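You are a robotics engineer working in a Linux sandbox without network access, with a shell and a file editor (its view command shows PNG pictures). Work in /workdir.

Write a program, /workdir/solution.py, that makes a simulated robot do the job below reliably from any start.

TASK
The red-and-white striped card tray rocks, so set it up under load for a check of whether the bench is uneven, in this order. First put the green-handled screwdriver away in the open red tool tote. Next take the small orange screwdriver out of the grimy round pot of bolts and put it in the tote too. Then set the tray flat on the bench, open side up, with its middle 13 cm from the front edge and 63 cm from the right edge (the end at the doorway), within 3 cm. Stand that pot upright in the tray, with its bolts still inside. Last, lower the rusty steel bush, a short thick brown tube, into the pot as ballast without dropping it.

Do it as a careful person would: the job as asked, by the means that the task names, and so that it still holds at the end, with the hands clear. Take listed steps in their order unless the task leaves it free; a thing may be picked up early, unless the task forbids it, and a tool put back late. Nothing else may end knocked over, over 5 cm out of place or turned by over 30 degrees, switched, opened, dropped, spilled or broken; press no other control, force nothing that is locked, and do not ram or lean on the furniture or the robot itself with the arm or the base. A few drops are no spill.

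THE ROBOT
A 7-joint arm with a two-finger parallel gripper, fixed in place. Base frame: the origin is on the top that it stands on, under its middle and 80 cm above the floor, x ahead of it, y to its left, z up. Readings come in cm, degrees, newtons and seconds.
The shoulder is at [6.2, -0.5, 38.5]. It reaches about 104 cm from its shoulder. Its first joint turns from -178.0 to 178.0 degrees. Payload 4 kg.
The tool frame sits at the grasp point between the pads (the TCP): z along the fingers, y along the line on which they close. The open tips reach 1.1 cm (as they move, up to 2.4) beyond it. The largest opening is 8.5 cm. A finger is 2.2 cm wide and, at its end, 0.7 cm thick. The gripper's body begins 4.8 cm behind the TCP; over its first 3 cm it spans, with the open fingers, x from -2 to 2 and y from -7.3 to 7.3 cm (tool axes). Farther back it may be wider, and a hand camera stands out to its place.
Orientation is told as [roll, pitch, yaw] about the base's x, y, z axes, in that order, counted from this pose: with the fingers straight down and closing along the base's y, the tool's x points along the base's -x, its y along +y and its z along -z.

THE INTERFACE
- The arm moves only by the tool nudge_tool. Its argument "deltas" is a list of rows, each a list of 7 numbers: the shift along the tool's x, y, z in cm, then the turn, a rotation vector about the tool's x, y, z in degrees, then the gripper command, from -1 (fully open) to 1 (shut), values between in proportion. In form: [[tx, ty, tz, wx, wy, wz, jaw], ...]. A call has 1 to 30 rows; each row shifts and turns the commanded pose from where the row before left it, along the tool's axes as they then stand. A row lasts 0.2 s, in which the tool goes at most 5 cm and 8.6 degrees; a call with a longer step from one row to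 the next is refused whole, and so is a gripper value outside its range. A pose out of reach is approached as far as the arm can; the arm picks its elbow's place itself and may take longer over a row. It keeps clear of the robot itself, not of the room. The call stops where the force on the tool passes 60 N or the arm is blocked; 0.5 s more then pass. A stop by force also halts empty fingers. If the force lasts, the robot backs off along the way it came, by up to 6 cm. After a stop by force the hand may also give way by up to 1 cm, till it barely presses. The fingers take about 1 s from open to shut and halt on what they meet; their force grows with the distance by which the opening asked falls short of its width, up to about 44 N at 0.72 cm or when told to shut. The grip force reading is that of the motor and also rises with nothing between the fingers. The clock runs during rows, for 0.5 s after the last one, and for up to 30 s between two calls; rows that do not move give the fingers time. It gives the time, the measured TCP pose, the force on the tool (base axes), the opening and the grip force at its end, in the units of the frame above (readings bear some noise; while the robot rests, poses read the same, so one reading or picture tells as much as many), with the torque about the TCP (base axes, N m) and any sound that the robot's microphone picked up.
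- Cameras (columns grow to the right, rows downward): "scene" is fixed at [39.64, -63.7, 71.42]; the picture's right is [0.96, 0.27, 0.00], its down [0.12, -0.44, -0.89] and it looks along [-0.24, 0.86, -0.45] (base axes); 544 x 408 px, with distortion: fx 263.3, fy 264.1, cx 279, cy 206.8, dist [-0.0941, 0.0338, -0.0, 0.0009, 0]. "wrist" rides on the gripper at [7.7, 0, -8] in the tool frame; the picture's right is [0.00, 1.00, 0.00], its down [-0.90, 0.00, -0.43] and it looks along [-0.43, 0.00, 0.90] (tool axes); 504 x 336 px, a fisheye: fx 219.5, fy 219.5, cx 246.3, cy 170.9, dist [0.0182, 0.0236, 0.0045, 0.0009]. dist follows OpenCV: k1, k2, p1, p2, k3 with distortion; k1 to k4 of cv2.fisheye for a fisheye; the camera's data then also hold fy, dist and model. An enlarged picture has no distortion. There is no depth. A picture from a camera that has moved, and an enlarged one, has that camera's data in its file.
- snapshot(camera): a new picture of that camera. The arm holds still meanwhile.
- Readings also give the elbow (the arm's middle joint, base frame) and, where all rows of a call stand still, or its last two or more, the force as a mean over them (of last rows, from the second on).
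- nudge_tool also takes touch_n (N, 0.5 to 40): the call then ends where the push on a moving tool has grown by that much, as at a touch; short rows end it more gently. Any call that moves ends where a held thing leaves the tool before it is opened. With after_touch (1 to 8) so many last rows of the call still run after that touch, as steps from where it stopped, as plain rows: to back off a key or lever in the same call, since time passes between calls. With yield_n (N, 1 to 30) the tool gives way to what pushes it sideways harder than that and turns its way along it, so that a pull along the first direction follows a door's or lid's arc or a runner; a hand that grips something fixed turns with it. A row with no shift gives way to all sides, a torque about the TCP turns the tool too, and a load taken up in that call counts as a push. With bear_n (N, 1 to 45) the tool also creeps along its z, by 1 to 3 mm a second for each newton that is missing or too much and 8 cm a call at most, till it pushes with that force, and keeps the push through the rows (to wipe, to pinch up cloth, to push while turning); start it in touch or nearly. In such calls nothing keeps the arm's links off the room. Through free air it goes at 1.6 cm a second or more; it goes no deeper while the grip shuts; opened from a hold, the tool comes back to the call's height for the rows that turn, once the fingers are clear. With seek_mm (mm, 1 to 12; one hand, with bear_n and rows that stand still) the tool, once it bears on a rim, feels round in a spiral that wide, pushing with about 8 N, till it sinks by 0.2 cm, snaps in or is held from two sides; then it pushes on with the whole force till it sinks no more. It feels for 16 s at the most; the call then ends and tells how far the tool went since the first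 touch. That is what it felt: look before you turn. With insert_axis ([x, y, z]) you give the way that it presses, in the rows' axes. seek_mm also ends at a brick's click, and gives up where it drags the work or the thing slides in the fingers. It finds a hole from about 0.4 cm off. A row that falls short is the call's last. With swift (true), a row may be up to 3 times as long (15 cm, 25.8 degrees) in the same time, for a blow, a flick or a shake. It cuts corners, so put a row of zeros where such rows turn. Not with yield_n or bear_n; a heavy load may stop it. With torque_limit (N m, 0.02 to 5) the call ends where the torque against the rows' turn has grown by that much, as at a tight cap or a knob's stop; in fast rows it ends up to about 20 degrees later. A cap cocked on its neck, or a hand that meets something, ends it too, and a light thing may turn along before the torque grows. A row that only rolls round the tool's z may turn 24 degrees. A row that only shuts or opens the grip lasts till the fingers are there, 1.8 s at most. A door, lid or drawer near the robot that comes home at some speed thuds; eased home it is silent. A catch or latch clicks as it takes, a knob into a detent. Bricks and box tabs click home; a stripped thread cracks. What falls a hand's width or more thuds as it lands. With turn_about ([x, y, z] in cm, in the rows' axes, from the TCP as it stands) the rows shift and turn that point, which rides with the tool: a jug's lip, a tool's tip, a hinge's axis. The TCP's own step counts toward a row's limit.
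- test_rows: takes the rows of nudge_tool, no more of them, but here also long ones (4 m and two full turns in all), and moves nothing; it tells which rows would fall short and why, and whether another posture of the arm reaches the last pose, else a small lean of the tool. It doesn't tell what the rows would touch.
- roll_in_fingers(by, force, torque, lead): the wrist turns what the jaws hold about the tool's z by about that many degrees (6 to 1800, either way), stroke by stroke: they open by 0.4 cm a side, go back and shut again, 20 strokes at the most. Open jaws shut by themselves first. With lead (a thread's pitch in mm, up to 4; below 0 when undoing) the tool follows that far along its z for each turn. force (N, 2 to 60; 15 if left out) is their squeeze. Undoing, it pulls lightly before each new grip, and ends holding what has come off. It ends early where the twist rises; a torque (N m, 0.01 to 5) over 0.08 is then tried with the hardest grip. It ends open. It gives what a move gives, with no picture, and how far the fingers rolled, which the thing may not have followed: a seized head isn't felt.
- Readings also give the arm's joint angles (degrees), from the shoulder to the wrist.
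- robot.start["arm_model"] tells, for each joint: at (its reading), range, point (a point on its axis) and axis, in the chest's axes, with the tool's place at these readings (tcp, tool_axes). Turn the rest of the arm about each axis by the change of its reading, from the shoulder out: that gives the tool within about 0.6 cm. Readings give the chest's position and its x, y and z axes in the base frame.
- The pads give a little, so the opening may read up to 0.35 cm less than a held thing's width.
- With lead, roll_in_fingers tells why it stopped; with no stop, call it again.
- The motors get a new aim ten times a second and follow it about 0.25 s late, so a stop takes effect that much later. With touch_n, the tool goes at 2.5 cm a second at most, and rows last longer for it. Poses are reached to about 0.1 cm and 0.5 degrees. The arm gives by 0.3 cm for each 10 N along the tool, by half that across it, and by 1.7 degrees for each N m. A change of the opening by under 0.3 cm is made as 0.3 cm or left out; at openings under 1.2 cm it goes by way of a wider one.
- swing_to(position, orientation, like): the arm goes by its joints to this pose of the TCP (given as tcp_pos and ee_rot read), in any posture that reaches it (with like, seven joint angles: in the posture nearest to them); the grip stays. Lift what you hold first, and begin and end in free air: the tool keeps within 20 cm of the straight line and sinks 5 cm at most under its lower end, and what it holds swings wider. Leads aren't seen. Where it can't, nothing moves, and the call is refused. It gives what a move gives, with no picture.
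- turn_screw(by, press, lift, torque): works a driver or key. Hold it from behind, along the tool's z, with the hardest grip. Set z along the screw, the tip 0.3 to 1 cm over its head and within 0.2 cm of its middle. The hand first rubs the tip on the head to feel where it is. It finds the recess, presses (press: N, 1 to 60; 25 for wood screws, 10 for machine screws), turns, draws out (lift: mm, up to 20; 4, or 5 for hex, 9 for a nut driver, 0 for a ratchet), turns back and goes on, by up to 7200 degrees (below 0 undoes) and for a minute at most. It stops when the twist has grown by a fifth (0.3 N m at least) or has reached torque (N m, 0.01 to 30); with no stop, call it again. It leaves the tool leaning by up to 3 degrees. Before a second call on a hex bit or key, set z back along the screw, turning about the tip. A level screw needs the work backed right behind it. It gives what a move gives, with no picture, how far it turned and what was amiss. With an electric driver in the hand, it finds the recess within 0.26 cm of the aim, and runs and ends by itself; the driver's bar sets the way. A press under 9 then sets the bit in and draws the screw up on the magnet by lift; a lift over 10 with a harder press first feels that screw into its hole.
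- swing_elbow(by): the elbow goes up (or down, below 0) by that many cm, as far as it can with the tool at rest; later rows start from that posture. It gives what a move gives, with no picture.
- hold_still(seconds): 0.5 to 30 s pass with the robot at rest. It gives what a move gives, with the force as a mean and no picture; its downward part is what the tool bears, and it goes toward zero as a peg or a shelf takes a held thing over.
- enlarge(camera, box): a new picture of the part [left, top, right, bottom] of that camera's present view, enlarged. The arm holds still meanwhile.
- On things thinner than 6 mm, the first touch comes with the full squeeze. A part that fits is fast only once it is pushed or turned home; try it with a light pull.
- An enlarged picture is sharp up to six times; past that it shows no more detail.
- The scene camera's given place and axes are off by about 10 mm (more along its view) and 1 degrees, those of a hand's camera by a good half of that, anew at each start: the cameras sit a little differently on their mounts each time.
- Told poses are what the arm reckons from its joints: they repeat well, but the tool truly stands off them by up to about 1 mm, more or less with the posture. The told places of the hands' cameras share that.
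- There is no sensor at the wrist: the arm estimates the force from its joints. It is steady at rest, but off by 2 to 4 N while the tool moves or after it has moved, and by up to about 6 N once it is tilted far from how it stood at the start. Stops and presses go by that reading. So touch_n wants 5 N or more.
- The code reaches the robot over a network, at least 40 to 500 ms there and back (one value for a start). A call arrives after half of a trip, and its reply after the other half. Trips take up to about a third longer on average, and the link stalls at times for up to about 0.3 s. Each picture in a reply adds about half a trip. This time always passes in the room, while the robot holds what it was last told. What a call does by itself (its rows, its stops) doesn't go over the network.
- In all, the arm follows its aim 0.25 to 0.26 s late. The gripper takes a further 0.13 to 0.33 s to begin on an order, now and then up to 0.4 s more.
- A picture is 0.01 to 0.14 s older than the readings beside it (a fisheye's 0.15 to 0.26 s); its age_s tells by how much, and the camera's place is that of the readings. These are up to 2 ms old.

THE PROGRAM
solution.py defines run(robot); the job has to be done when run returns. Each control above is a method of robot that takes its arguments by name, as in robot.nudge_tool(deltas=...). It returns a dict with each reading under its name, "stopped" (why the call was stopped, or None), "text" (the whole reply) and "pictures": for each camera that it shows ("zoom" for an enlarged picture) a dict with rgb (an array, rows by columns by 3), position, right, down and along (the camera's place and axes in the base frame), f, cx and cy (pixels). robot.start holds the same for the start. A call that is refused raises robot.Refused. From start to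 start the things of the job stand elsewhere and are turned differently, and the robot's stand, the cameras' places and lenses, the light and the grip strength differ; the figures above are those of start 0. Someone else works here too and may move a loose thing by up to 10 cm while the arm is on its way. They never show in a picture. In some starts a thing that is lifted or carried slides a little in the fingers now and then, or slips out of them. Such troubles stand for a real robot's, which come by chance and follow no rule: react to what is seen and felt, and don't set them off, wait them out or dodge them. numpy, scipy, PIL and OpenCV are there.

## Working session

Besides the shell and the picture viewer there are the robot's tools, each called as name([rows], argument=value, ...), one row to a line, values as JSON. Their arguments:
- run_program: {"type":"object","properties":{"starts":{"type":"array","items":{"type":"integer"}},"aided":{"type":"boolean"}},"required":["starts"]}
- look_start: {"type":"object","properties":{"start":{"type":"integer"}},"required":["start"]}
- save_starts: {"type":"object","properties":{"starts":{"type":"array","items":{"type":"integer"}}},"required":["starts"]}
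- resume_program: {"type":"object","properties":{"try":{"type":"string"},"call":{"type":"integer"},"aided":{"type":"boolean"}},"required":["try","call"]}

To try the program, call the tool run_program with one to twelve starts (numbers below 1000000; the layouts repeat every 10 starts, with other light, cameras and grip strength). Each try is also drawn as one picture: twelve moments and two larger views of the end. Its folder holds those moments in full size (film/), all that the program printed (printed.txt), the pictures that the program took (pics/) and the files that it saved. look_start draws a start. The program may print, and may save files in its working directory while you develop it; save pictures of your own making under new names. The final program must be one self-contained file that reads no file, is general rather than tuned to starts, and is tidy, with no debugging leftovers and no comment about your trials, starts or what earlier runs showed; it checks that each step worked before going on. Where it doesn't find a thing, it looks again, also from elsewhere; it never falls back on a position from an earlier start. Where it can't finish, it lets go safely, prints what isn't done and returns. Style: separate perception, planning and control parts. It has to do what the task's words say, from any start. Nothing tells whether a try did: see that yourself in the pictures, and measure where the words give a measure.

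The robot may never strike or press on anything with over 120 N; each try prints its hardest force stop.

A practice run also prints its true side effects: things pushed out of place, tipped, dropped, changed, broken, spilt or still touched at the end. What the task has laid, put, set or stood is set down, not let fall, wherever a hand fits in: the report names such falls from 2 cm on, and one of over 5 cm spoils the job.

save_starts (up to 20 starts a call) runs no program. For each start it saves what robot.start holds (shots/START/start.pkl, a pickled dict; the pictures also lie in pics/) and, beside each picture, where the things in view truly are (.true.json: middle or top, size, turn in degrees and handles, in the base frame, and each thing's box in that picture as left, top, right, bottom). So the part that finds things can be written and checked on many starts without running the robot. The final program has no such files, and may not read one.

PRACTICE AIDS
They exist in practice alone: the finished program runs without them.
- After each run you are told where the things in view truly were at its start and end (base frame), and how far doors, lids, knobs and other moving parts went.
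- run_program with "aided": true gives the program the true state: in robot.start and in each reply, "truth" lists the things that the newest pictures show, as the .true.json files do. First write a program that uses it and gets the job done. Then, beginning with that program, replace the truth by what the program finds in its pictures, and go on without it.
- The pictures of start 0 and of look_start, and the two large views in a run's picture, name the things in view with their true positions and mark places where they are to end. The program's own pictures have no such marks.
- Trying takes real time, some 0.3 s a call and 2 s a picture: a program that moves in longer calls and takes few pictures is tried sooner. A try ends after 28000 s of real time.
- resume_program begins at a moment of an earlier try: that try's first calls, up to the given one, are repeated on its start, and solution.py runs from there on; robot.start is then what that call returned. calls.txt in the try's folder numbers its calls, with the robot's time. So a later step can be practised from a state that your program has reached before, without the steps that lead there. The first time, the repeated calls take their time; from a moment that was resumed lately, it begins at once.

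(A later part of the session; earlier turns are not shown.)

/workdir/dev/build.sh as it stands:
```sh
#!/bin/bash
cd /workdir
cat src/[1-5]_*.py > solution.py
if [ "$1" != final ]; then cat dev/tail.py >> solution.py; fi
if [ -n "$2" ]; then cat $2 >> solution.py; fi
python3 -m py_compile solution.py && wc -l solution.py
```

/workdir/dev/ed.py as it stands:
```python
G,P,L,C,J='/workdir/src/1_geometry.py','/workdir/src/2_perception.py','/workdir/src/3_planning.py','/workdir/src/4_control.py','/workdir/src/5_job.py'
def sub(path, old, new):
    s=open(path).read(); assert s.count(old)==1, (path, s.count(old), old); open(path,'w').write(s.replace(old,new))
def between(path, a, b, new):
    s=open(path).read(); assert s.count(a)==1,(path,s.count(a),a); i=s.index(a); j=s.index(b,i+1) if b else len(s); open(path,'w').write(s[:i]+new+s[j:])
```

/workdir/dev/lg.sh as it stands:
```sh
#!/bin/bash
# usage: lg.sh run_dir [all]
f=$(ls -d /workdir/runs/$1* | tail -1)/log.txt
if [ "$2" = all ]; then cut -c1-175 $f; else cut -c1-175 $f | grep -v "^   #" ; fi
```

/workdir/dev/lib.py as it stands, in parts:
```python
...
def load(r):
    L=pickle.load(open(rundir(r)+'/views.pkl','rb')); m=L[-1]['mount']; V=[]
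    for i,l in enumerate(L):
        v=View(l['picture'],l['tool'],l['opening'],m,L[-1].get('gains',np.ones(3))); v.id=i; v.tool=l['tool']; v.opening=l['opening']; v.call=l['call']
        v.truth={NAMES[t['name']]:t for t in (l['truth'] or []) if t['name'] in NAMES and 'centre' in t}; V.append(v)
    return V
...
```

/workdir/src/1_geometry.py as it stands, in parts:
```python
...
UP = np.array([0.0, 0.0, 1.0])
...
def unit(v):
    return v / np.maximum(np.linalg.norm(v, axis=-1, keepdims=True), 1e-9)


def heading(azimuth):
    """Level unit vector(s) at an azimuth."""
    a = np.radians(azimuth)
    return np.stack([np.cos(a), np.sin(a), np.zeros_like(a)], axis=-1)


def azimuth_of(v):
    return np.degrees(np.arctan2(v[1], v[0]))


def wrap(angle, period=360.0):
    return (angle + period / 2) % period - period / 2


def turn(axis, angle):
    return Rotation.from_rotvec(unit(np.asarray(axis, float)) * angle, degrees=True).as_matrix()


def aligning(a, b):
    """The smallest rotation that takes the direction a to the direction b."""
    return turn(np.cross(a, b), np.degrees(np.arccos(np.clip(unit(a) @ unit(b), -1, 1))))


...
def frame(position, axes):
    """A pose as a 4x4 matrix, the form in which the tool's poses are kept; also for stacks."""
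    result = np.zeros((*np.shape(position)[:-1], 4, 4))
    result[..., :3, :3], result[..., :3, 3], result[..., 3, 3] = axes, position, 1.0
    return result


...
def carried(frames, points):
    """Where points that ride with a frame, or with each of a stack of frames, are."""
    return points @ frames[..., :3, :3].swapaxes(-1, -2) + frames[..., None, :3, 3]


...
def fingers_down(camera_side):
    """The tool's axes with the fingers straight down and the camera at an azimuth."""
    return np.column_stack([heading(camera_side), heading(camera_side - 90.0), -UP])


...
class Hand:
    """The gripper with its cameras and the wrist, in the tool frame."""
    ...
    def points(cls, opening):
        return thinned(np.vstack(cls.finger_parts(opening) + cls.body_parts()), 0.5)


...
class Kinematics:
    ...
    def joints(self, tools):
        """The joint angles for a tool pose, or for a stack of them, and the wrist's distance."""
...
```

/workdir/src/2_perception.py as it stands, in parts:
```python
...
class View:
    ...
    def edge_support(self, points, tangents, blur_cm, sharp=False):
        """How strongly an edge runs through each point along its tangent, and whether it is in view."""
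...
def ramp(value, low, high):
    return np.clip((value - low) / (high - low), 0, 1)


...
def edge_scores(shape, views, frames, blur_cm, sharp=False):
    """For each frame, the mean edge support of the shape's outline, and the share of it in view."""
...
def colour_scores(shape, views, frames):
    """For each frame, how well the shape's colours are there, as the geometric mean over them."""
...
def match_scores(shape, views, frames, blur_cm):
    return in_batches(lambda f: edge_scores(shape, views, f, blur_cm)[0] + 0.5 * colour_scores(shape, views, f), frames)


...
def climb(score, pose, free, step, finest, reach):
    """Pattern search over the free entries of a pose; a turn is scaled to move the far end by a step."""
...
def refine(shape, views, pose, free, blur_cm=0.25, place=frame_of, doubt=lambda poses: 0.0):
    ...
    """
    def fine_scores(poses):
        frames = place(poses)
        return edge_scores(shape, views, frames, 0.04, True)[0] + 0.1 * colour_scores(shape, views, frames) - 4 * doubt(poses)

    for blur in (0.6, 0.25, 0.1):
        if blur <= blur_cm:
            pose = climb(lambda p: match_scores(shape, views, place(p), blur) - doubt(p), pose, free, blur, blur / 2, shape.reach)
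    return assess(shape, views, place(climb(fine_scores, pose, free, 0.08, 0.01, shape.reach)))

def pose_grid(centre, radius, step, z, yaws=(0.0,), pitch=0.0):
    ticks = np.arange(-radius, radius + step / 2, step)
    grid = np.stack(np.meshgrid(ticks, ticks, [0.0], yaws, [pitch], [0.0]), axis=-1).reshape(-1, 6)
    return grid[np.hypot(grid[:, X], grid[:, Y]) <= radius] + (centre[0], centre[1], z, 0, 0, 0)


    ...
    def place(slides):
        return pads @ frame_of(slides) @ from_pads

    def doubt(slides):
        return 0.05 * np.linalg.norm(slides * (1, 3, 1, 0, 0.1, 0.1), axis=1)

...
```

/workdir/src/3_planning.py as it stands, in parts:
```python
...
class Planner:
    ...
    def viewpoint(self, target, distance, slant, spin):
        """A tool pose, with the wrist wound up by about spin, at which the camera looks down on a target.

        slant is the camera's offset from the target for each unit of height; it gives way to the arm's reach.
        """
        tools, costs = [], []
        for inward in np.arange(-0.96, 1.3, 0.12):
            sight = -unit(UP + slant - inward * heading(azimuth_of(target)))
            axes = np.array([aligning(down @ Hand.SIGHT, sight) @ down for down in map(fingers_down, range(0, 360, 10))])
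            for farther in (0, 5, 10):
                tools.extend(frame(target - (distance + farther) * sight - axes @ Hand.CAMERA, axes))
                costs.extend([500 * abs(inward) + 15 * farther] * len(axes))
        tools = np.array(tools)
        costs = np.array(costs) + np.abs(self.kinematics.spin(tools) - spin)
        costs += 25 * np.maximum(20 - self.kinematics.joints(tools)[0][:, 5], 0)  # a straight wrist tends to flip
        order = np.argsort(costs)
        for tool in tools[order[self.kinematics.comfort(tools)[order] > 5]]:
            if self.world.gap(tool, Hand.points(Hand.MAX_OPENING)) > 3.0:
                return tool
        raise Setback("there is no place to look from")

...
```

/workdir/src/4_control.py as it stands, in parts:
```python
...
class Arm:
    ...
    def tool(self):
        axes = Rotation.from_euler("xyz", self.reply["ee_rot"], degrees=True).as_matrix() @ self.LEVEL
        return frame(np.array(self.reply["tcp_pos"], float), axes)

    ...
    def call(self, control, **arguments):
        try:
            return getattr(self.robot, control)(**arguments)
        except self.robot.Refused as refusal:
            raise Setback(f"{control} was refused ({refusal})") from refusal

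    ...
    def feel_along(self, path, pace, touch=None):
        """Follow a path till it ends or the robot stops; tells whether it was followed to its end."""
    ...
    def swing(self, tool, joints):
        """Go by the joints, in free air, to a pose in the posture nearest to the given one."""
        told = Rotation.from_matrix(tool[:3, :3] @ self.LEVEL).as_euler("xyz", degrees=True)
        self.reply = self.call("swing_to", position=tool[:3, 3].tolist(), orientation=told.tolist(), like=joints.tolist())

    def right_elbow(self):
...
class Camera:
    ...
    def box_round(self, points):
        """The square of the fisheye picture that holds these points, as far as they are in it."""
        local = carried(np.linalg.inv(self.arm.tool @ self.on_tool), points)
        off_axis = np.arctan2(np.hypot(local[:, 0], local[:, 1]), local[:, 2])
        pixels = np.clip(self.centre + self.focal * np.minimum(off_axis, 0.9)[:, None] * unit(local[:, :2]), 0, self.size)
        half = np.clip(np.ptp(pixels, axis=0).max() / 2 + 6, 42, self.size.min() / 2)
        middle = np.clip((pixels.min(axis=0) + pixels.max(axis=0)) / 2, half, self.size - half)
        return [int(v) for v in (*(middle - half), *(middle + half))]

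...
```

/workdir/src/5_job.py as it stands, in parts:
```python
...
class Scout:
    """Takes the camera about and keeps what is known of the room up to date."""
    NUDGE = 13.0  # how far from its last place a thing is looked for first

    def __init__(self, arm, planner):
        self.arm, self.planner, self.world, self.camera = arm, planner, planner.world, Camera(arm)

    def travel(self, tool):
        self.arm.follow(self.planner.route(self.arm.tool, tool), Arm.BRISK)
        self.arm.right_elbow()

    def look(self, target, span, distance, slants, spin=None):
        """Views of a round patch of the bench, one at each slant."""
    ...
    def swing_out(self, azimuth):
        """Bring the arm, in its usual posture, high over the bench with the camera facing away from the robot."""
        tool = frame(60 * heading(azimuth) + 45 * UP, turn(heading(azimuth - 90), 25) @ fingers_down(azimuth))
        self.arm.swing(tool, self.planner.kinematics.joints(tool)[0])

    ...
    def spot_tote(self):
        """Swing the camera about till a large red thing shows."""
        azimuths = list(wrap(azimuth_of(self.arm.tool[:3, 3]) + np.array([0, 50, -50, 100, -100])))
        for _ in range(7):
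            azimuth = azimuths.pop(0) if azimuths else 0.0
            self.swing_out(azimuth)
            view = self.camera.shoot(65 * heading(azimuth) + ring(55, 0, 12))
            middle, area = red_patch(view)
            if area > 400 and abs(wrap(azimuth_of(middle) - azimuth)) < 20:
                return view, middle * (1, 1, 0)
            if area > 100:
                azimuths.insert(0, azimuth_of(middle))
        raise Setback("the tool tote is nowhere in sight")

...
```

```bash
cd /workdir; ls runs | tail -30; dev/lg.sh 014_start304 all | head -30; cat dev/lib.py | head -60; ls shots | wc -l
```

```text
011_start7
011_start8
011_start9
013_start121
013_start14
013_start15
013_start23
013_start241
013_start25
013_start32
013_start7
014_start300
014_start301
014_start302
014_start303
014_start304
014_start305
014_start306
014_start307
014_start308
014_start309
015_start308
016_start308
017_start308
018_start304
019_start0
019_start304
020_start0
020_start304
021_start304
SURVEY ()
SWING_OUT (74.96)
   #1 swing 0  t2.2 p[12.32, 44.47, 39.99] r[4.1, 0.1, -15.9] F[0.2, 2.0, 1.0] w8.51/0.0 q [17, -2, 88, 1, 71, 81] the arm was blocked (forearm on the robo 
      TEXT the arm was blocked (forearm on the robot's body); the commanded pose is now the measured one
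SWING_OUT (47.01)
   #4 swing 0  t8.8 p[40.87, 43.94, 45.01] r[0.2, 24.8, -133.0] F[0.7, 0.3, 0.5] w8.51/0.0 q [17, 2, 84, 2, 55, -6]  
   #7 nudge 18  t14.4 p[45.06, 26.83, 33.93] r[1.2, 26.0, -39.3] F[-0.1, 1.2, 0.2] w8.51/0.0 q [38, -33, 78, -5, 78, 112]  
   #8 swing 0  t16.3 p[45.04, 26.84, 33.95] r[1.1, 26.0, -39.4] F[1.7, 0.7, -0.6] w8.51/0.0 q [34, -3, 79, -22, 81, 126]  
   #11 nudge 18  t22.1 p[28.95, 30.52, 38.9] r[-0.4, 6.1, -130.3] F[2.0, 0.3, 1.1] w8.51/0.0 q [7, 19, 103, -3, 64, 0]  
   #14 nudge 16  t27.7 p[22.62, 45.34, 33.95] r[3.7, 25.5, 151.6] F[1.4, 0.6, 0.8] w8.51/0.1 q [35, 14, 76, 15, 82, -112]  
   #17 nudge 10  t31.7 p[32.47, 55.83, 34.61] r[-1.9, 40.0, -170.9] F[0.6, 0.4, 1.2] w8.51/0.1 q [35, 13, 83, 38, 53, -91]  
   #20 nudge 16  t37.1 p[54.12, 36.14, 34.69] r[5.8, 39.9, -86.9] F[-1.0, -0.3, 0.1] w8.51/0.0 q [57, -79, 88, 38, 45, 36]  
   #21 swing 0  t40.6 p[54.19, 36.18, 34.65] r[5.8, 39.7, -87.0] F[1.5, 1.4, 0.0] w8.51/0.2 q [34, -23, 89, -32, 44, 89]  
 find_tote tool tote v[1, 2, 3, 4, 5, 6] [61.42 63.14  0.   45.12  0.    0.  ] e0.85 c0.79 s1.00 ERR [-0.08  0.24  0.  ] tyaw 45.0 ttilt 0/0 1.4s
 bench (Bench(corner=array([86.21, 69.53,  0.  ]), azimuth=np.float64(45.09754670866637)), 0.7938615613561579)
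 gains [0.74 0.73 0.69]
 find_tray card tray v[2, 3, 4] [ 21.35  24.29   0.   -44.94   0.     0.  ] e0.72 c0.65 s1.00 ERR [-0.45 -0.51 -0.05] tyaw 135.0 ttilt 0/0 1.6s
 find_pot pot of bolts v[2, 3, 4] [45.4  38.33 -0.13  0.    0.    0.  ] e0.80 c0.95 s1.00 ERR [ 0.1   0.13 -0.13] tyaw 45.0 ttilt 0/0 1.8s
 find_standing_bush steel bush v[2, 3, 4] [32.02 33.86  3.16  0.    0.    0.  ] e0.90 c0.97 s1.00 ERR [ 0.12  0.16 -0.14] tyaw 164.0 ttilt 0/0 1.9s
 find_screwdriver green screwdriver v[2, 3, 4] [ 18.52  28.25   1.68 138.01  94.97   0.  ] e0.84 c0.99 s1.00 ERR [-0.32 -0.02 -1.3 ] tyaw 135.0 ttilt 4/95 0.9s
 find_screwdriver orange screwdriver v[2, 3, 4] [ 43.13  38.71   4.32  -3.36 128.2    0.  ] e0.48 c0.80 s1.00 ERR [-0.13  0.39 -0.39] tyaw 60.0 ttilt 58/128 0.8s
LOCATE (green screwdriver)
   #24 nudge 14  t56.3 p[21.68, 29.99, 19.78] r[-16.9, 1.3, -73.7] F[1.1, 0.4, 1.3] w8.51/0.1 q [32, -12, 112, -7, 49, 57]  
   #27 nudge 14  t61.1 p[18.85, 28.89, 20.32] r[4.6, 5.0, -9.2] F[0.8, 1.3, 1.6] w8.51/0.1 q [23, -30, 129, 11, 28, 97]  
   #28 swing 0  t62.5 p[18.82, 28.93, 20.32] r[4.5, 5.0, -9.2] F[0.9, 1.4, 1.6] w8.51/0.0 q [21, -16, 129, -2, 28, 110]  
 find_screwdriver green screwdriver v[7, 8] [ 18.54  28.48   2.27 135.27  86.13   0.  ] e0.81 c0.98 s1.00 ERR [-0.13  0.41  0.14] tyaw 135.0 ttilt 4/86 0.7s
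PUT_AWAY (green screwdriver)
 tote_path (green screwdriver) -> (0.07, 0.95, (F([64.04 53.63 27.52] z[ 0.35  0.25 -0.9 ]), F([64.04 53.63 17.52] z[ 0.35  0.25 -0.9 ]), F([62.09 53.29 14.7 ] z[ 0.29  0.29 -
TAKE_HOLD (green screwdriver, Grasp([19.51 27.97  3.69] z[-0.54  0.29 -0.79] x[ 0.5  -0.65 -0.57] c2.2))
   #31 nudge 30  t73.9 p[22.44, 26.66, 14.1] r[-23.3, -8.6, -150.5] F[-0.3, 0.9, 0.9] w8.51/0.0 q [35, 1, 131, -53, 31, 43]  
import sys,pickle,time,glob,os
os.chdir('/workdir')
exec(''.join(open(f).read() for f in sorted(glob.glob('src/[1-3]_*.py'))))
sys.path.insert(0,'dev'); from mont import mont
np.set_printoptions(suppress=True,precision=2,linewidth=200)
NAMES={"green screwdriver": GREEN, "small orange screwdriver": ORANGE, "striped card tray": TRAY, "grimy bolt pot": POT, "rusty steel bush": BUSH, "open red tool tote": TOTE}
def rundir(r): return r if os.path.isdir(r) else sorted(glob.glob(f'runs/{r}*'))[-1]
def load(r):
    L=pickle.load(open(rundir(r)+'/views.pkl','rb')); m=L[-1]['mount']; V=[]
    for i,l in enumerate(L):
        v=View(l['picture'],l['tool'],l['opening'],m,L[-1].get('gains',np.ones(3))); v.id=i; v.tool=l['tool']; v.opening=l['opening']; v.call=l['call']
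        v.truth={NAMES[t['name']]:t for t in (l['truth'] or []) if t['name'] in NAMES and 'centre' in t}; V.append(v)
    return V
def centre(shape,pose): return to_base(pose,(0,0,{GREEN:5.45,ORANGE:2.6,TRAY:1.05,POT:3.3,BUSH:0,TOTE:9}[shape]))
def draw(v,items=(),k=1,gamma=0.8):
    im=(255*(v.rgb[...,::-1]/255.)**gamma).astype(np.uint8); im=cv2.resize(im,None,fx=k,fy=k,interpolation=cv2.INTER_CUBIC)
    for (shape,f),c in zip(items,[(0,255,0),(255,0,255),(0,255,255),(255,255,0)]):
        f=frame_of(np.array(f,float)) if np.ndim(f)==1 else f
        p,t,s=shape.outline(((v.eye-f[:3,3])@f[:3,:3])[None])
        for q in v.project(carried(f,p[0][s[0]])): cv2.circle(im,tuple(np.round((q+.5)*k-.5).astype(int)),1,c,-1)
    cv2.putText(im,'v%d'%v.id,(5,40),0,.6,(0,255,255),1)
    return im
def show(s): return None if s is None else f"{s.pose} e{s.edges:.2f} c{s.colour:.2f} s{s.seen:.2f}"
import re
def surveys():
    for d in sorted(glob.glob('runs/*')):
        if not os.path.exists(d+'/views.pkl') or not os.path.exists(d+'/log.txt'): continue
        ls=[l for l in open(d+'/log.txt') if l.startswith(' find_tote') and re.search(r'v\[(\d+, ){5,}',l)]
        if not ls: continue
        V=load(d)
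        for l in ls[:2]:
            ids=eval(re.search(r'v(\[.*?\])',l).group(1)); pose=np.array(re.search(r'\] \[(.*?)\]',l).group(1).split(),float)
            vs=[V[i] for i in ids]
            n=int(d.split('start')[1]); yaw=45 if azimuth_of(pose)>22 else 0
            yield d,vs,pose,turn(UP,yaw)@(105 if n%10==8 else 110,-12,0),yaw
if __name__=='__main__':
    V=load(sys.argv[1]); ids=[int(a) for a in sys.argv[3:]] or range(len(V))
    mont([draw(V[i]) for i in ids],min(len(ids),int(sys.argv[2])),'view/a.png',min(1,3.6/int(sys.argv[2])),False)
40
```

```bash
cd /workdir; python3 - <<'E'
import pickle,glob,numpy as np,os
rows=[]
for d in sorted(glob.glob('shots/*'),key=lambda s:int(s.split('/')[1])):
    s=pickle.load(open(d+'/start.pkl','rb'))
    p=np.array(s['tcp_pos'])
    print(d, p, round(np.degrees(np.arctan2(p[1],p[0]))), round(np.hypot(*p[:2])), s['ee_rot'], s['joint angles'], s['elbow'])
E
```

```text
shots/0 [40.71 21.26 47.94] 28 46 [0.0, 0.0, 0.0] [18.6, 13.7, -17.0, 77.9, 3.9, 89.0, 144.8] [15.4, 2.59, 79.4]
shots/1 [ 40.88 -21.04  49.22] -27 46 [0.0, 0.0, 0.0] [-10.7, 13.1, 27.7, 76.8, -6.0, 91.5, -142.4] [15.52, -2.4, 79.4]
shots/2 [4.184e+01 2.000e-02 4.601e+01] 0 42 [0.0, -0.1, -0.1] [118.7, -36.0, 76.3, 91.5, 35.1, 96.7, 139.3] [18.5, -20.69, 72.91]
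shots/3 [41.53 26.47 41.37] 33 49 [0.0, -0.1, 0.1] [23.1, 19.9, -19.4, 81.9, 6.7, 79.2, 137.4] [19.18, 4.98, 78.09]
shots/4 [13.05 44.02 42.35] 73 46 [-0.1, 0.0, 0.0] [84.3, 18.8, 5.1, 80.4, -1.6, 81.0, 100.8] [7.91, 13.49, 78.3]
shots/5 [ 43.83 -13.88  45.64] -18 46 [0.0, 0.0, 0.0] [24.3, 17.7, 62.0, 84.6, -15.6, 87.0, -142.6] [18.5, 4.7, 78.41]
shots/6 [37.57 -2.48 48.62] -4 38 [0.0, 0.0, 0.1] [-118.7, -30.0, -70.4, 90.0, -28.6, 99.6, -134.1] [15.49, 19.4, 74.61]
shots/7 [ 8.75 36.55 43.87] 77 38 [-0.1, 0.0, 0.0] [84.6, 7.8, -1.1, 91.9, 0.1, 80.3, 94.4] [7.1, 5.6, 80.19]
shots/8 [45.82 -4.03 47.99] -5 46 [0.0, -0.1, 0.0] [30.6, 14.1, 49.0, 80.9, -10.6, 89.7, -162.5] [15.61, 4.83, 79.2]
shots/9 [42.68  2.02 46.45] 3 43 [0.1, 0.0, 0.1] [-52.1, 31.5, -92.1, 86.1, 31.5, 94.3, 142.4] [18.21, -17.68, 74.71]
shots/10 [52.85 14.02 43.59] 15 55 [0.0, 0.0, -0.1] [-8.9, 31.3, -47.0, 68.2, 22.4, 89.3, 146.0] [27.11, -4.1, 74.7]
shots/11 [50.85 19.23 42.34] 21 54 [0.0, 0.0, 0.0] [1.5, 29.1, -37.7, 70.7, 17.4, 85.7, 143.1] [26.11, -0.11, 75.4]
shots/12 [ 6.4  37.06 48.52] 80 38 [0.0, 0.0, 0.0] [76.4, 8.4, -15.2, 83.2, 2.2, 88.7, 88.4] [7.9, 5.71, 80.12]
shots/13 [36.76 22.67 50.1 ] 32 43 [0.0, 0.0, 0.0] [31.0, 9.5, -6.4, 78.7, 1.0, 91.9, 142.7] [12.21, 3.11, 80.0]
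shots/14 [47.08  9.38 39.86] 11 48 [0.0, 0.0, 0.0] [-30.9, 32.6, -72.5, 87.1, 31.2, 83.1, 137.3] [24.5, -12.19, 74.32]
shots/15 [47.15  4.58 41.56] 6 47 [0.0, -0.1, -0.1] [-40.0, 34.1, -79.2, 86.1, 33.5, 87.1, 141.0] [22.99, -15.59, 73.72]
shots/16 [ 41.57 -21.07  49.05] -27 47 [0.0, 0.0, -0.1] [-1.6, 15.1, 40.5, 76.4, -9.8, 92.0, -139.3] [17.31, -1.0, 78.99]
shots/17 [52.1  15.44 40.68] 17 54 [0.0, -0.1, 0.0] [-8.0, 31.6, -47.0, 73.4, 22.7, 84.2, 143.2] [27.39, -3.8, 74.51]
shots/18 [ 27.21 -25.95  49.45] -44 38 [0.0, 0.0, 0.0] [-46.7, 2.8, 4.5, 87.5, -0.2, 89.8, -128.7] [7.01, -1.91, 80.5]
shots/19 [39.92 22.77 46.4 ] 30 46 [0.1, 0.0, -0.1] [15.9, 14.6, -23.9, 80.2, 5.8, 86.3, 140.4] [16.11, 2.29, 79.29]
shots/101 [32.45 32.13 45.04] 45 46 [0.0, 0.1, 0.1] [48.2, 14.4, -2.8, 81.6, 0.7, 84.1, 129.1] [13.3, 7.41, 79.19]
shots/111 [42.79 -7.8  45.94] -10 43 [0.0, -0.1, 0.0] [33.7, 11.4, 57.2, 88.6, -9.6, 85.2, -156.3] [13.81, 4.2, 79.59]
shots/121 [43.63 -8.04 42.38] -10 44 [0.0, 0.0, 0.0] [33.1, 14.5, 58.6, 92.8, -12.6, 79.7, -153.1] [15.8, 5.4, 79.1]
shots/131 [ 43.6  -14.63  42.45] -19 46 [0.0, 0.0, 0.0] [22.9, 18.6, 61.2, 89.6, -16.4, 81.6, -140.5] [19.2, 4.58, 78.2]
shots/141 [40.69 25.54 41.71] 32 48 [-0.1, 0.1, 0.0] [21.5, 18.4, -20.6, 83.6, 6.5, 79.3, 137.6] [18.39, 4.2, 78.52]
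shots/151 [41.86 11.86 50.11] 16 44 [0.0, 0.0, 0.0] [-24.5, 15.7, -58.1, 78.2, 13.3, 93.2, 148.1] [15.6, -5.32, 79.1]
shots/161 [37.37  4.38 49.  ] 7 38 [0.0, 0.0, 0.0] [-60.6, 25.1, -100.7, 89.2, 24.8, 95.2, 141.2] [13.39, -15.7, 76.8]
shots/171 [50.32 20.52 43.83] 22 54 [0.0, -0.1, 0.0] [4.2, 28.6, -36.5, 68.2, 16.6, 88.2, 142.3] [25.78, 0.8, 75.58]
shots/181 [45.   -9.49 40.32] -12 46 [0.0, 0.0, 0.0] [19.7, 15.6, 44.1, 92.7, -11.1, 76.2, -154.0] [17.31, 3.3, 78.89]
shots/191 [45.3  -7.81 43.8 ] -10 46 [0.0, 0.1, 0.0] [21.0, 14.1, 42.4, 87.5, -9.5, 82.1, -158.2] [16.22, 3.21, 79.2]
shots/201 [45.84  3.69 47.62] 5 46 [-0.2, -0.2, -0.2] [-38.1, 22.5, -65.9, 78.9, 20.8, 91.4, 154.3] [17.7, -10.29, 77.59]
shots/211 [ 28.29 -24.79  47.58] -41 38 [0.0, 0.0, 0.0] [-44.9, 2.6, 3.5, 91.0, -0.2, 86.4, -131.5] [6.97, -1.7, 80.52]
shots/221 [ 40.8  -13.15  48.25] -18 43 [-0.1, 0.0, 0.1] [23.2, 9.8, 54.0, 85.2, -7.9, 88.9, -149.3] [13.41, 2.3, 79.9]
shots/231 [ 48.88 -18.93  40.29] -21 52 [0.0, 0.0, 0.1] [3.6, 25.7, 43.6, 80.0, -17.6, 81.2, -140.1] [24.61, 0.4, 76.19]
shots/241 [51.94 15.9  42.43] 17 54 [0.1, 0.2, -0.1] [-7.4, 31.5, -47.9, 70.5, 22.7, 87.4, 142.9] [27.29, -3.51, 74.59]
shots/251 [ 26.11 -27.06  48.76] -46 38 [0.0, 0.0, 0.0] [-49.7, 3.0, 4.2, 88.4, -0.2, 88.6, -126.1] [7.09, -2.1, 80.52]
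shots/261 [42.4  10.85 43.57] 14 44 [0.0, 0.0, 0.0] [-17.5, 13.7, -43.2, 89.3, 9.5, 80.8, 153.5] [14.89, -3.6, 79.49]
shots/271 [42.41 15.89 50.08] 21 45 [0.0, 0.0, 0.0] [-9.3, 16.2, -45.9, 75.0, 11.6, 93.5, 145.2] [17.0, -2.49, 79.01]
shots/281 [48.26 -2.58 40.3 ] -3 48 [0.0, -0.1, -0.1] [-47.9, 34.6, -76.1, 86.2, 33.7, 85.2, 151.4] [20.92, -18.0, 73.5]
shots/291 [ 40.22 -22.25  43.03] -29 46 [0.0, 0.0, 0.0] [-14.2, 13.8, 24.9, 87.0, -5.9, 80.5, -140.6] [15.89, -3.09, 79.29]
```

```bash
cd /workdir; cp -r src dev/old/src_d; python3 - <<'E'
exec(open('/workdir/dev/ed.py').read())
sub(J,'''    NUDGE = 13.0  # how far from its last place a thing is looked for first
''','''    NUDGE = 13.0  # how far from its last place a thing is looked for first
    SWING = (-100.0, 50.0)  # the azimuths between which the arm can swing by its joints, clear of the mast
''')
sub(J,'''        """Bring the arm, in its usual posture, high over the bench with the camera facing away from the robot."""
''','''        """Bring the arm, in its usual posture, high over the bench, the camera facing away from the robot."""
        now, azimuth = azimuth_of(self.arm.tool[:3, 3]), np.clip(azimuth, *self.SWING)
        if now != np.clip(now, *self.SWING):
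            back = frame(np.zeros(3), turn(UP, np.clip(now, *self.SWING) - now))
            self.arm.feel_along([back @ self.arm.tool], Arm.STEADY)
''')
sub(J,'''        azimuths = list(wrap(azimuth_of(self.arm.tool[:3, 3]) + np.array([0, 50, -50, 100, -100])))
        for _ in range(7):
            azimuth = azimuths.pop(0) if azimuths else 0.0
''','''        azimuths = sorted(np.linspace(*self.SWING, 4), key=lambda a: abs(a - azimuth_of(self.arm.tool[:3, 3])))
        for _ in range(7):
            azimuth = azimuths.pop(0) if azimuths else 0.0
''')
E
awk 'length>120 {print FILENAME": "FNR": "$0}' src/*.py
```

```text
src/1_geometry.py: 181:                 points.append(spine + radius * (graze * towards + side * np.sqrt(1 - graze ** 2) * np.cross(UP, towards)))
src/1_geometry.py: 188:             shows.append((side * (eyes[:, 2:] - z) > 3.0) | (outer & (eyes[:, :2] @ circle[:, :2].T > 0.3 * radius * far + radius ** 2)))
src/1_geometry.py: 409:         lift = np.arccos(wrist[..., 2] / far) - np.arctan2(self.fore * np.sin(elbow), self.upper + self.fore * np.cos(elbow))
src/1_geometry.py: 414:         twist, bend, roll = -np.arctan2(y, x), np.arctan2(np.hypot(x, y), z), np.arctan2(rest[..., 2, 1], rest[..., 2, 0])
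src/1_geometry.py: 416:         wrist = np.where(np.abs(y) < 0.07, [0 * far, np.arctan2(x, z), wrap(twist + roll, 2 * np.pi)], [twist, bend, roll])
src/2_perception.py: 196:         support, clear = view.edge_support(carried(frames, points), tangents @ frames[:, :3, :3].swapaxes(1, 2), blur_cm, sharp)
src/2_perception.py: 248:         return edge_scores(shape, views, frames, 0.04, True)[0] + 0.1 * colour_scores(shape, views, frames) - 4 * doubt(poses)
src/2_perception.py: 252:             pose = climb(lambda p: match_scores(shape, views, place(p), blur) - doubt(p), pose, free, blur, blur / 2, shape.reach)
src/2_perception.py: 368:     poses = np.vstack([pose_grid(pot, 3.0, 0.5, pot[Z] + z, np.arange(0.0, 360.0, 15 / np.sin(np.radians(pitch))), pitch)
src/2_perception.py: 479:     """How well lines (x, y, 0, azimuth, ...) are borders with the dark top on their left and the floor on their right."""
src/2_perception.py: 487:         contrast = (ramp(floor / (top + 1.0), 1.2, 1.7) * floor_clear).sum(axis=0) / np.maximum(floor_clear.sum(axis=0), 1)
src/3_planning.py: 136:             axes = np.array([aligning(down @ Hand.SIGHT, sight) @ down for down in map(fingers_down, range(0, 360, 10))])
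src/3_planning.py: 175:         """A grasp, and the frame in which the thing is to rest: on the first spot that will do, turned by one of the turns."""
src/4_control.py: 39:                 frames.extend(between(frames[-1], waypoint, fractions ** 2 * (3 - 2 * fractions) if eased else fractions))
src/4_control.py: 41:         return [[*map(float, step[:3, 3]), *map(float, Rotation.from_matrix(step[:3, :3]).as_rotvec(degrees=True)), self.jaw]
src/4_control.py: 61:         self.reply = self.call("swing_to", position=tool[:3, 3].tolist(), orientation=told.tolist(), like=joints.tolist())
src/4_control.py: 84:         self.focal, self.centre, self.size = lens["f"], np.array([lens["cx"], lens["cy"]]), np.array(lens["rgb"].shape[1::-1])
src/4_control.py: 92:         pixels = np.clip(self.centre + self.focal * np.minimum(off_axis, 0.9)[:, None] * unit(local[:, :2]), 0, self.size)
```

```bash
cd /workdir; python3 - <<'E'
exec(open('/workdir/dev/ed.py').read())
sub(J,'''        azimuths = sorted(np.linspace(*self.SWING, 4), key=lambda a: abs(a - azimuth_of(self.arm.tool[:3, 3])))
        for _ in range(7):
            azimuth = azimuths.pop(0) if azimuths else 0.0
''','''        azimuths = [azimuth_of(self.arm.tool[:3, 3]), *np.linspace(*self.SWING[::-1], 4)]
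        for _ in range(8):
            azimuth = np.clip(azimuths.pop(0) if azimuths else 0.0, *self.SWING)
''')
sub(G,'''                points.append(spine + radius * (graze * towards + side * np.sqrt(1 - graze ** 2) * np.cross(UP, towards)))
''','''                aside = side * np.sqrt(1 - graze ** 2) * np.cross(UP, towards)
                points.append(spine + radius * (graze * towards + aside))
''')
sub(G,'''            shows.append((side * (eyes[:, 2:] - z) > 3.0) | (outer & (eyes[:, :2] @ circle[:, :2].T > 0.3 * radius * far + radius ** 2)))
''','''            near_half = eyes[:, :2] @ circle[:, :2].T > 0.3 * radius * far + radius ** 2
            shows.append((side * (eyes[:, 2:] - z) > 3.0) | (outer & near_half))
''')
sub(G,'''        lift = np.arccos(wrist[..., 2] / far) - np.arctan2(self.fore * np.sin(elbow), self.upper + self.fore * np.cos(elbow))
        swing = np.arctan2(wrist[..., 1], wrist[..., 0])
''','''        raised = np.arctan2(self.fore * np.sin(elbow), self.upper + self.fore * np.cos(elbow))
        swing, lift = np.arctan2(wrist[..., 1], wrist[..., 0]), np.arccos(wrist[..., 2] / far) - raised
''')
sub(G,'''        twist, bend, roll = -np.arctan2(y, x), np.arctan2(np.hypot(x, y), z), np.arctan2(rest[..., 2, 1], rest[..., 2, 0])
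''','''        twist, bend = -np.arctan2(y, x), np.arctan2(np.hypot(x, y), z)
        roll = np.arctan2(rest[..., 2, 1], rest[..., 2, 0])
''')
sub(G,'''        wrist = np.where(np.abs(y) < 0.07, [0 * far, np.arctan2(x, z), wrap(twist + roll, 2 * np.pi)], [twist, bend, roll])
''','''        untwisted = [0 * far, np.arctan2(x, z), wrap(twist + roll, 2 * np.pi)]
        wrist = np.where(np.abs(y) < 0.07, untwisted, [twist, bend, roll])
''')
sub(P,'''        support, clear = view.edge_support(carried(frames, points), tangents @ frames[:, :3, :3].swapaxes(1, 2), blur_cm, sharp)
''','''        tangents = tangents @ frames[:, :3, :3].swapaxes(1, 2)
        support, clear = view.edge_support(carried(frames, points), tangents, blur_cm, sharp)
''')
sub(P,'''    def fine_scores(poses):
        frames = place(poses)
        return edge_scores(shape, views, frames, 0.04, True)[0] + 0.1 * colour_scores(shape, views, frames) - 4 * doubt(poses)

    for blur in (0.6, 0.25, 0.1):
        if blur <= blur_cm:
            pose = climb(lambda p: match_scores(shape, views, place(p), blur) - doubt(p), pose, free, blur, blur / 2, shape.reach)
''','''    def coarse_scores(blur, poses):
        return match_scores(shape, views, place(poses), blur) - doubt(poses)

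    def fine_scores(poses):
        frames = place(poses)
        edges = edge_scores(shape, views, frames, 0.04, True)[0]
        return edges + 0.1 * colour_scores(shape, views, frames) - 4 * doubt(poses)

    for blur in (0.6, 0.25, 0.1):
        if blur <= blur_cm:
            pose = climb(functools.partial(coarse_scores, blur), pose, free, blur, blur / 2, shape.reach)
''')
sub(P,'''    poses = np.vstack([pose_grid(pot, 3.0, 0.5, pot[Z] + z, np.arange(0.0, 360.0, 15 / np.sin(np.radians(pitch))), pitch)
                       for pitch in np.arange(8.0, 90.0, 15.0) for z in (2.8, 3.7, 4.6)])
''','''    leans = [(np.arange(0.0, 360.0, 15 / np.sin(np.radians(pitch))), pitch) for pitch in np.arange(8.0, 90.0, 15.0)]
    poses = np.vstack([pose_grid(pot, 3.0, 0.5, pot[Z] + z, *lean) for lean in leans for z in (2.8, 3.7, 4.6)])
''')
sub(P,'''    """How well lines (x, y, 0, azimuth, ...) are borders with the dark top on their left and the floor on their right."""
''','''    """How well lines (x, y, 0, azimuth, ...) are borders with the dark top to the left and the floor to the right."""
''')
sub(P,'''        contrast = (ramp(floor / (top + 1.0), 1.2, 1.7) * floor_clear).sum(axis=0) / np.maximum(floor_clear.sum(axis=0), 1)
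''','''        lighter = ramp(floor / (top + 1.0), 1.2, 1.7) * floor_clear
        contrast = lighter.sum(axis=0) / np.maximum(floor_clear.sum(axis=0), 1)
''')
sub(L,'''        tools, costs = [], []
        for inward in np.arange(-0.96, 1.3, 0.12):
            sight = -unit(UP + slant - inward * heading(azimuth_of(target)))
            axes = np.array([aligning(down @ Hand.SIGHT, sight) @ down for down in map(fingers_down, range(0, 360, 10))])
''','''        tools, costs, downs = [], [], [fingers_down(side) for side in range(0, 360, 10)]
        for inward in np.arange(-0.96, 1.3, 0.12):
            sight = -unit(UP + slant - inward * heading(azimuth_of(target)))
            axes = np.array([aligning(down @ Hand.SIGHT, sight) @ down for down in downs])
''')
sub(L,'''        """A grasp, and the frame in which the thing is to rest: on the first spot that will do, turned by one of the turns."""
''','''        """A grasp, and the frame in which the thing is to rest: on the first spot that will do, with one turn."""
''')
sub(C,'''                frames.extend(between(frames[-1], waypoint, fractions ** 2 * (3 - 2 * fractions) if eased else fractions))
        steps = [np.linalg.inv(a) @ b for a, b in zip(frames, frames[1:])]
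        return [[*map(float, step[:3, 3]), *map(float, Rotation.from_matrix(step[:3, :3]).as_rotvec(degrees=True)), self.jaw]
                for step in steps]
''','''                fractions = fractions ** 2 * (3 - 2 * fractions) if eased else fractions
                frames.extend(between(frames[-1], waypoint, fractions))
        steps = [np.linalg.inv(a) @ b for a, b in zip(frames, frames[1:])]
        return [np.r_[step[:3, 3], Rotation.from_matrix(step[:3, :3]).as_rotvec(degrees=True), self.jaw].tolist()
                for step in steps]
''')
sub(C,'''        told = Rotation.from_matrix(tool[:3, :3] @ self.LEVEL).as_euler("xyz", degrees=True)
        self.reply = self.call("swing_to", position=tool[:3, 3].tolist(), orientation=told.tolist(), like=joints.tolist())
''','''        told = Rotation.from_matrix(tool[:3, :3] @ self.LEVEL).as_euler("xyz", degrees=True).tolist()
        self.reply = self.call("swing_to", position=tool[:3, 3].tolist(), orientation=told, like=joints.tolist())
''')
sub(C,'''        self.focal, self.centre, self.size = lens["f"], np.array([lens["cx"], lens["cy"]]), np.array(lens["rgb"].shape[1::-1])
''','''        self.focal, self.centre = lens["f"], np.array([lens["cx"], lens["cy"]])
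        self.size = np.array(lens["rgb"].shape[1::-1])
''')
sub(C,'''        off_axis = np.arctan2(np.hypot(local[:, 0], local[:, 1]), local[:, 2])
        pixels = np.clip(self.centre + self.focal * np.minimum(off_axis, 0.9)[:, None] * unit(local[:, :2]), 0, self.size)
''','''        off_axis = np.minimum(np.arctan2(np.hypot(local[:, 0], local[:, 1]), local[:, 2]), 0.9)
        pixels = np.clip(self.centre + self.focal * off_axis[:, None] * unit(local[:, :2]), 0, self.size)
''')
E
awk 'length>120 {print FILENAME": "FNR": "$0}' src/*.py; dev/build.sh; for i in 4 7; do python3 dev/fake.py $i | tail -3; done
```

```text
1974 solution.py
4 bush [-2.5  0.1  4.9] ok  calls 173 pics 47 11s {'bend': (-4.69, 112), 'comfort': (-1.42, 3), 'bench': (0.22, 70), 'hand-pot o': (0.1, 167), 'high-green': (-5.4, 24), 'high-orang': (-5.4, 62), 'high-pot o': (-0.3, 135)}
7 bush [-2.5  0.1  4.9] ok  calls 175 pics 47 11s {'bend': (-15.11, 113), 'comfort': (-4.71, 3), 'bench': (0.22, 71), 'hand-pot o': (0.1, 169), 'high-green': (-5.4, 25), 'high-orang': (-5.4, 63), 'high-pot o': (-0.3, 137)}
```

run_program(starts=[304,308,12,7,402,405], aided=true)

```text
start 304: the program ran to its end; ended at 599 s after 338 calls; force stops 0; side effects: none; picture: runs/022_start304/film.png
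truly, at the start (base frame, cm): green screwdriver middle [14.8, 31.9, 2.5], turned 135.0 degrees; open red tool tote middle [61.5, 62.9, 9.0], turned 45.0 degrees; small orange screwdriver middle [45.3, 38.2, 3.1], turned 60.0 degrees; striped card tray middle [21.8, 24.8, 1.1], turned 135.0 degrees; bench front strip top [32.5, 33.9, 0.0], turned 45.0 degrees; grimy bolt pot middle [45.3, 38.2, 3.3], turned 45.0 degrees; striped card tray top [21.8, 24.8, 0.2], turned 135.0 degrees; rusty steel bush middle [31.9, 33.7, 3.3], turned 164.0 degrees; floral cloth middle [0.3, 45.3, 0.4], its own corners [[-1.3, 17.6, 0.1], [26.9, 48.1, 0.1], [2.6, 72.3, 0.1], [-26.3, 41.2, 0.1]], 84% lying open; black knurled idle screw middle [30.0, 66.3, 11.2], turned -57.0 degrees; black-lidded gas reducer middle [23.7, 70.7, 5.8], turned -57.0 degrees
truly, at the end (base frame, cm): green screwdriver middle [60.3, 62.1, 1.5], turned 107.0 degrees; open red tool tote middle [61.5, 62.9, 9.0], turned 45.0 degrees; small orange screwdriver middle [54.4, 57.6, 0.9], turned 60.0 degrees; striped card tray middle [32.3, 33.7, 1.0], turned 135.0 degrees; bench front strip top [32.5, 33.9, 0.0], turned 45.0 degrees; grimy bolt pot middle [32.4, 33.4, 3.7], turned 45.0 degrees; striped card tray top [32.3, 33.7, 0.2], turned 135.0 degrees; rusty steel bush middle [30.7, 31.7, 5.6], turned 165.0 degrees; dark bolt middle [31.2, 34.7, 1.6], turned 42.0 degrees; dark bolt middle [31.3, 32.3, 1.5], turned 49.0 degrees; dark bolt middle [32.8, 31.3, 1.6], turned 45.0 degrees; thread tape spool middle [31.5, 59.0, 1.3], turned 55.0 degrees; black knurled idle screw middle [30.0, 66.3, 11.2], turned -57.0 degrees; black-lidded gas reducer middle [23.7, 70.7, 5.8], turned -57.0 degrees; teal solenoid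 coil middle [39.3, 67.0, 2.5], turned 10.0 degrees; floral cloth middle [0.3, 45.3, 0.4], its own corners [[-1.3, 17.6, 0.1], [26.9, 48.1, 0.1], [2.6, 72.3, 0.1], [-26.3, 41.2, 0.1]], 84% lying open
Setback: the arm stopped on its way (stopped in row 11: the arm was blocked (forearm on the robot's body); the commanded pose is now the measured one)
Setback: the orange screwdriver has been moved
The job is done.

start 308: the program ran to its end; ended at 591 s after 310 calls; force stops 0; side effects: none; picture: runs/022_start308/film.png
truly, at the start (base frame, cm): green screwdriver middle [30.5, 8.9, 2.5], turned 90.0 degrees; open red tool tote middle [83.0, 1.0, 9.0], turned 0.0 degrees; small orange screwdriver middle [54.1, -5.0, 3.1], turned 15.0 degrees; striped card tray middle [30.5, -1.1, 1.1], turned 90.0 degrees; bench front strip top [42.0, 1.0, 0.0], turned 0.0 degrees; grimy bolt pot middle [54.0, -5.0, 3.3], turned 0.0 degrees; striped card tray top [30.5, -1.1, 0.2], turned 90.0 degrees; rusty steel bush middle [48.5, 3.7, 3.3], turned 3.0 degrees; dark bolt middle [52.5, -5.0, 1.2], turned 4.0 degrees; dark bolt middle [54.1, -3.3, 1.2], turned -3.0 degrees; dark bolt middle [52.9, -6.8, 1.2], turned 0.0 degrees; black knurled idle screw middle [63.0, 25.7, 11.2], turned -102.0 degrees
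truly, at the end (base frame, cm): green screwdriver middle [81.4, 1.0, 1.5], turned 62.0 degrees; open red tool tote middle [83.0, 1.0, 9.0], turned 0.0 degrees; small orange screwdriver middle [76.2, 1.5, 0.9], turned 12.0 degrees; striped card tray middle [42.5, 1.1, 1.0], turned 90.0 degrees; bench front strip top [42.0, 1.0, 0.0], turned 0.0 degrees; grimy bolt pot middle [42.4, 0.7, 3.7], turned 1.0 degrees; striped card tray top [42.5, 1.1, 0.2], turned 90.0 degrees; rusty steel bush middle [40.0, 0.8, 5.6], turned 3.0 degrees; dark bolt middle [41.4, -1.2, 1.6], turned 1.0 degrees; dark bolt middle [42.5, 2.4, 1.6], turned -2.0 degrees; dark bolt middle [40.9, 0.7, 1.5], turned 5.0 degrees; thread tape spool middle [59.0, 19.5, 1.3], turned 10.0 degrees; teal solenoid coil middle [70.2, 19.5, 2.5], turned -35.0 degrees; black-lidded gas reducer middle [61.7, 33.3, 5.8], turned -102.0 degrees
The job is done.

start 12: the program ran to its end; ended at 499 s after 277 calls; force stops 0; side effects: none; picture: runs/022_start12/film.png
truly, at the start (base frame, cm): green screwdriver middle [14.3, 25.7, 2.5], turned 135.0 degrees; open red tool tote middle [61.5, 62.9, 9.0], turned 45.0 degrees; small orange screwdriver middle [45.4, 38.2, 3.1], turned 60.0 degrees; striped card tray middle [21.4, 18.6, 1.1], turned 135.0 degrees; bench front strip top [32.5, 33.9, 0.0], turned 45.0 degrees; grimy bolt pot middle [45.3, 38.2, 3.3], turned 45.0 degrees; striped card tray top [21.4, 18.6, 0.2], turned 135.0 degrees; rusty steel bush middle [31.7, 47.5, 3.3], turned -135.0 degrees
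truly, at the end (base frame, cm): open red tool tote middle [61.5, 62.9, 9.0], turned 45.0 degrees; striped card tray middle [32.2, 33.6, 1.0], turned 135.0 degrees; bench front strip top [32.5, 33.9, 0.0], turned 45.0 degrees; grimy bolt pot middle [32.4, 33.3, 3.7], turned 45.0 degrees; striped card tray top [32.2, 33.6, 0.2], turned 135.0 degrees; rusty steel bush middle [30.6, 31.6, 5.6], turned -135.0 degrees; dark bolt middle [31.2, 34.6, 1.6], turned 42.0 degrees; dark bolt middle [31.2, 32.2, 1.5], turned 49.0 degrees; dark bolt middle [32.8, 31.2, 1.6], turned 45.0 degrees; thread tape spool middle [31.5, 59.0, 1.3], turned 55.0 degrees; black knurled idle screw middle [30.0, 66.3, 11.2], turned -57.0 degrees; black-lidded gas reducer middle [23.7, 70.7, 5.8], turned -57.0 degrees; teal solenoid coil middle [39.4, 67.0, 2.5], turned 10.0 degrees; floral cloth middle [0.3, 45.3, 0.4], its own corners [[-1.2, 17.6, 0.1], [26.9, 48.1, 0.1], [2.6, 72.3, 0.1], [-26.3, 41.2, 0.1]], 84% lying open
The job is done.

start 7: the program ran to its end; ended at 552 s after 303 calls; force stops 0; side effects: none; picture: runs/022_start7/film.png
truly, at the start (base frame, cm): green screwdriver middle [16.2, 23.8, 2.5], turned 135.0 degrees; open red tool tote middle [61.5, 62.9, 9.0], turned 45.0 degrees; small orange screwdriver middle [45.4, 38.2, 3.1], turned 60.0 degrees; striped card tray middle [23.3, 16.8, 1.1], turned 135.0 degrees; bench front strip top [32.5, 33.9, 0.0], turned 45.0 degrees; grimy bolt pot middle [45.3, 38.2, 3.3], turned 45.0 degrees; striped card tray top [23.3, 16.8, 0.2], turned 135.0 degrees; rusty steel bush middle [32.0, 34.9, 3.3], turned 87.0 degrees
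truly, at the end (base frame, cm): green screwdriver middle [60.9, 61.9, 1.5], turned 105.0 degrees; open red tool tote middle [61.5, 62.9, 9.0], turned 45.0 degrees; small orange screwdriver middle [54.2, 56.9, 0.9], turned 61.0 degrees; striped card tray middle [32.2, 33.5, 1.0], turned 135.0 degrees; bench front strip top [32.5, 33.9, 0.0], turned 45.0 degrees; grimy bolt pot middle [32.3, 33.0, 3.7], turned 45.0 degrees; striped card tray top [32.2, 33.5, 0.2], turned 135.0 degrees; rusty steel bush middle [30.4, 31.3, 5.5], turned 87.0 degrees; dark bolt middle [31.2, 34.3, 1.7], turned 42.0 degrees; dark bolt middle [31.1, 32.0, 1.5], turned 49.0 degrees; dark bolt middle [32.8, 31.0, 1.6], turned 45.0 degrees; thread tape spool middle [31.5, 59.0, 1.3], turned 55.0 degrees; black knurled idle screw middle [30.0, 66.3, 11.2], turned -57.0 degrees; black-lidded gas reducer middle [23.7, 70.7, 5.8], turned -57.0 degrees; teal solenoid coil middle [39.4, 67.0, 2.5], turned 10.0 degrees; floral cloth middle [0.3, 45.3, 0.4], its own corners [[-1.2, 17.6, 0.1], [26.9, 48.1, 0.1], [2.6, 72.3, 0.1], [-26.3, 41.2, 0.1]], 84% lying open
The job is done.

start 402: the program ran to its end; ended at 464 s after 277 calls; force stops 0; side effects: none; picture: runs/022_start402/film.png
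truly, at the start (base frame, cm): green screwdriver middle [14.3, 25.7, 2.5], turned 135.0 degrees; open red tool tote middle [61.5, 62.9, 9.0], turned 45.0 degrees; small orange screwdriver middle [45.4, 38.2, 3.1], turned 60.0 degrees; striped card tray middle [21.4, 18.6, 1.1], turned 135.0 degrees; bench front strip top [32.5, 33.9, 0.0], turned 45.0 degrees; grimy bolt pot middle [45.3, 38.2, 3.3], turned 45.0 degrees; striped card tray top [21.4, 18.6, 0.2], turned 135.0 degrees; rusty steel bush middle [31.7, 47.5, 3.3], turned -135.0 degrees
truly, at the end (base frame, cm): green screwdriver middle [60.4, 62.4, 1.5], turned 107.0 degrees; open red tool tote middle [61.5, 62.9, 9.0], turned 45.0 degrees; striped card tray middle [32.1, 33.6, 1.0], turned 135.0 degrees; bench front strip top [32.5, 33.9, 0.0], turned 45.0 degrees; grimy bolt pot middle [32.1, 33.3, 3.7], turned 45.0 degrees; striped card tray top [32.1, 33.6, 0.2], turned 135.0 degrees; rusty steel bush middle [30.3, 31.6, 5.6], turned -135.0 degrees; dark bolt middle [30.9, 34.6, 1.6], turned 42.0 degrees; dark bolt middle [31.0, 32.2, 1.5], turned 49.0 degrees; dark bolt middle [32.6, 31.2, 1.6], turned 45.0 degrees; thread tape spool middle [31.5, 59.0, 1.3], turned 55.0 degrees; black knurled idle screw middle [30.0, 66.3, 11.2], turned -57.0 degrees; black-lidded gas reducer middle [23.7, 70.7, 5.8], turned -57.0 degrees; teal solenoid coil middle [39.4, 67.0, 2.5], turned 10.0 degrees; floral cloth middle [0.3, 45.3, 0.4], its own corners [[-1.2, 17.6, 0.1], [26.9, 48.1, 0.1], [2.6, 72.3, 0.1], [-26.3, 41.2, 0.1]], 84% lying open
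The job is done.

start 405: the program ran to its end; ended at 533 s after 317 calls; force stops 0; side effects: none; picture: runs/022_start405/film.png
truly, at the start (base frame, cm): green screwdriver middle [33.2, 7.9, 2.5], turned 90.0 degrees; open red tool tote middle [93.2, -1.0, 9.0], turned 172.0 degrees; small orange screwdriver middle [59.1, -5.0, 3.1], turned 15.0 degrees; striped card tray middle [33.2, -2.1, 1.1], turned 90.0 degrees; bench front strip top [47.0, 1.0, 0.0], turned 0.0 degrees; grimy bolt pot middle [59.0, -5.0, 3.3], turned 0.0 degrees; striped card tray top [33.2, -2.1, 0.2], turned 90.0 degrees; rusty steel bush middle [44.6, 8.8, 3.3], turned 115.0 degrees; black knurled idle screw middle [68.0, 25.7, 11.2], turned -102.0 degrees; black-lidded gas reducer middle [66.7, 33.3, 5.8], turned -102.0 degrees; thread tape spool middle [64.0, 19.5, 1.3], turned 10.0 degrees; dark bolt middle [59.1, -3.3, 1.2], turned -3.0 degrees; teal solenoid coil middle [75.2, 19.5, 2.5], turned -35.0 degrees
truly, at the end (base frame, cm): green screwdriver middle [91.3, -0.5, 1.5], turned 56.0 degrees; open red tool tote middle [93.2, -1.0, 9.0], turned 172.0 degrees; small orange screwdriver middle [85.9, 2.5, 0.9], turned 12.0 degrees; striped card tray middle [47.1, 0.7, 1.0], turned 90.0 degrees; bench front strip top [47.0, 1.0, 0.0], turned 0.0 degrees; grimy bolt pot middle [46.8, 0.6, 3.7], turned -2.0 degrees; striped card tray top [47.1, 0.7, 0.2], turned 90.0 degrees; rusty steel bush middle [44.5, 0.7, 5.6], turned 113.0 degrees; dark bolt middle [45.6, -1.2, 1.6], turned -2.0 degrees; dark bolt middle [46.9, 2.3, 1.6], turned -5.0 degrees; dark bolt middle [45.2, 0.6, 1.5], turned 2.0 degrees; thread tape spool middle [64.0, 19.5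, 1.3], turned 10.0 degrees; teal solenoid coil middle [75.2, 19.5, 2.5], turned -35.0 degrees; black-lidded gas reducer middle [66.7, 33.3, 5.8], turned -102.0 degrees; knurled coil nut middle [81.0, 25.5, 1.2], turned 0.0 degrees
The job is done.
```

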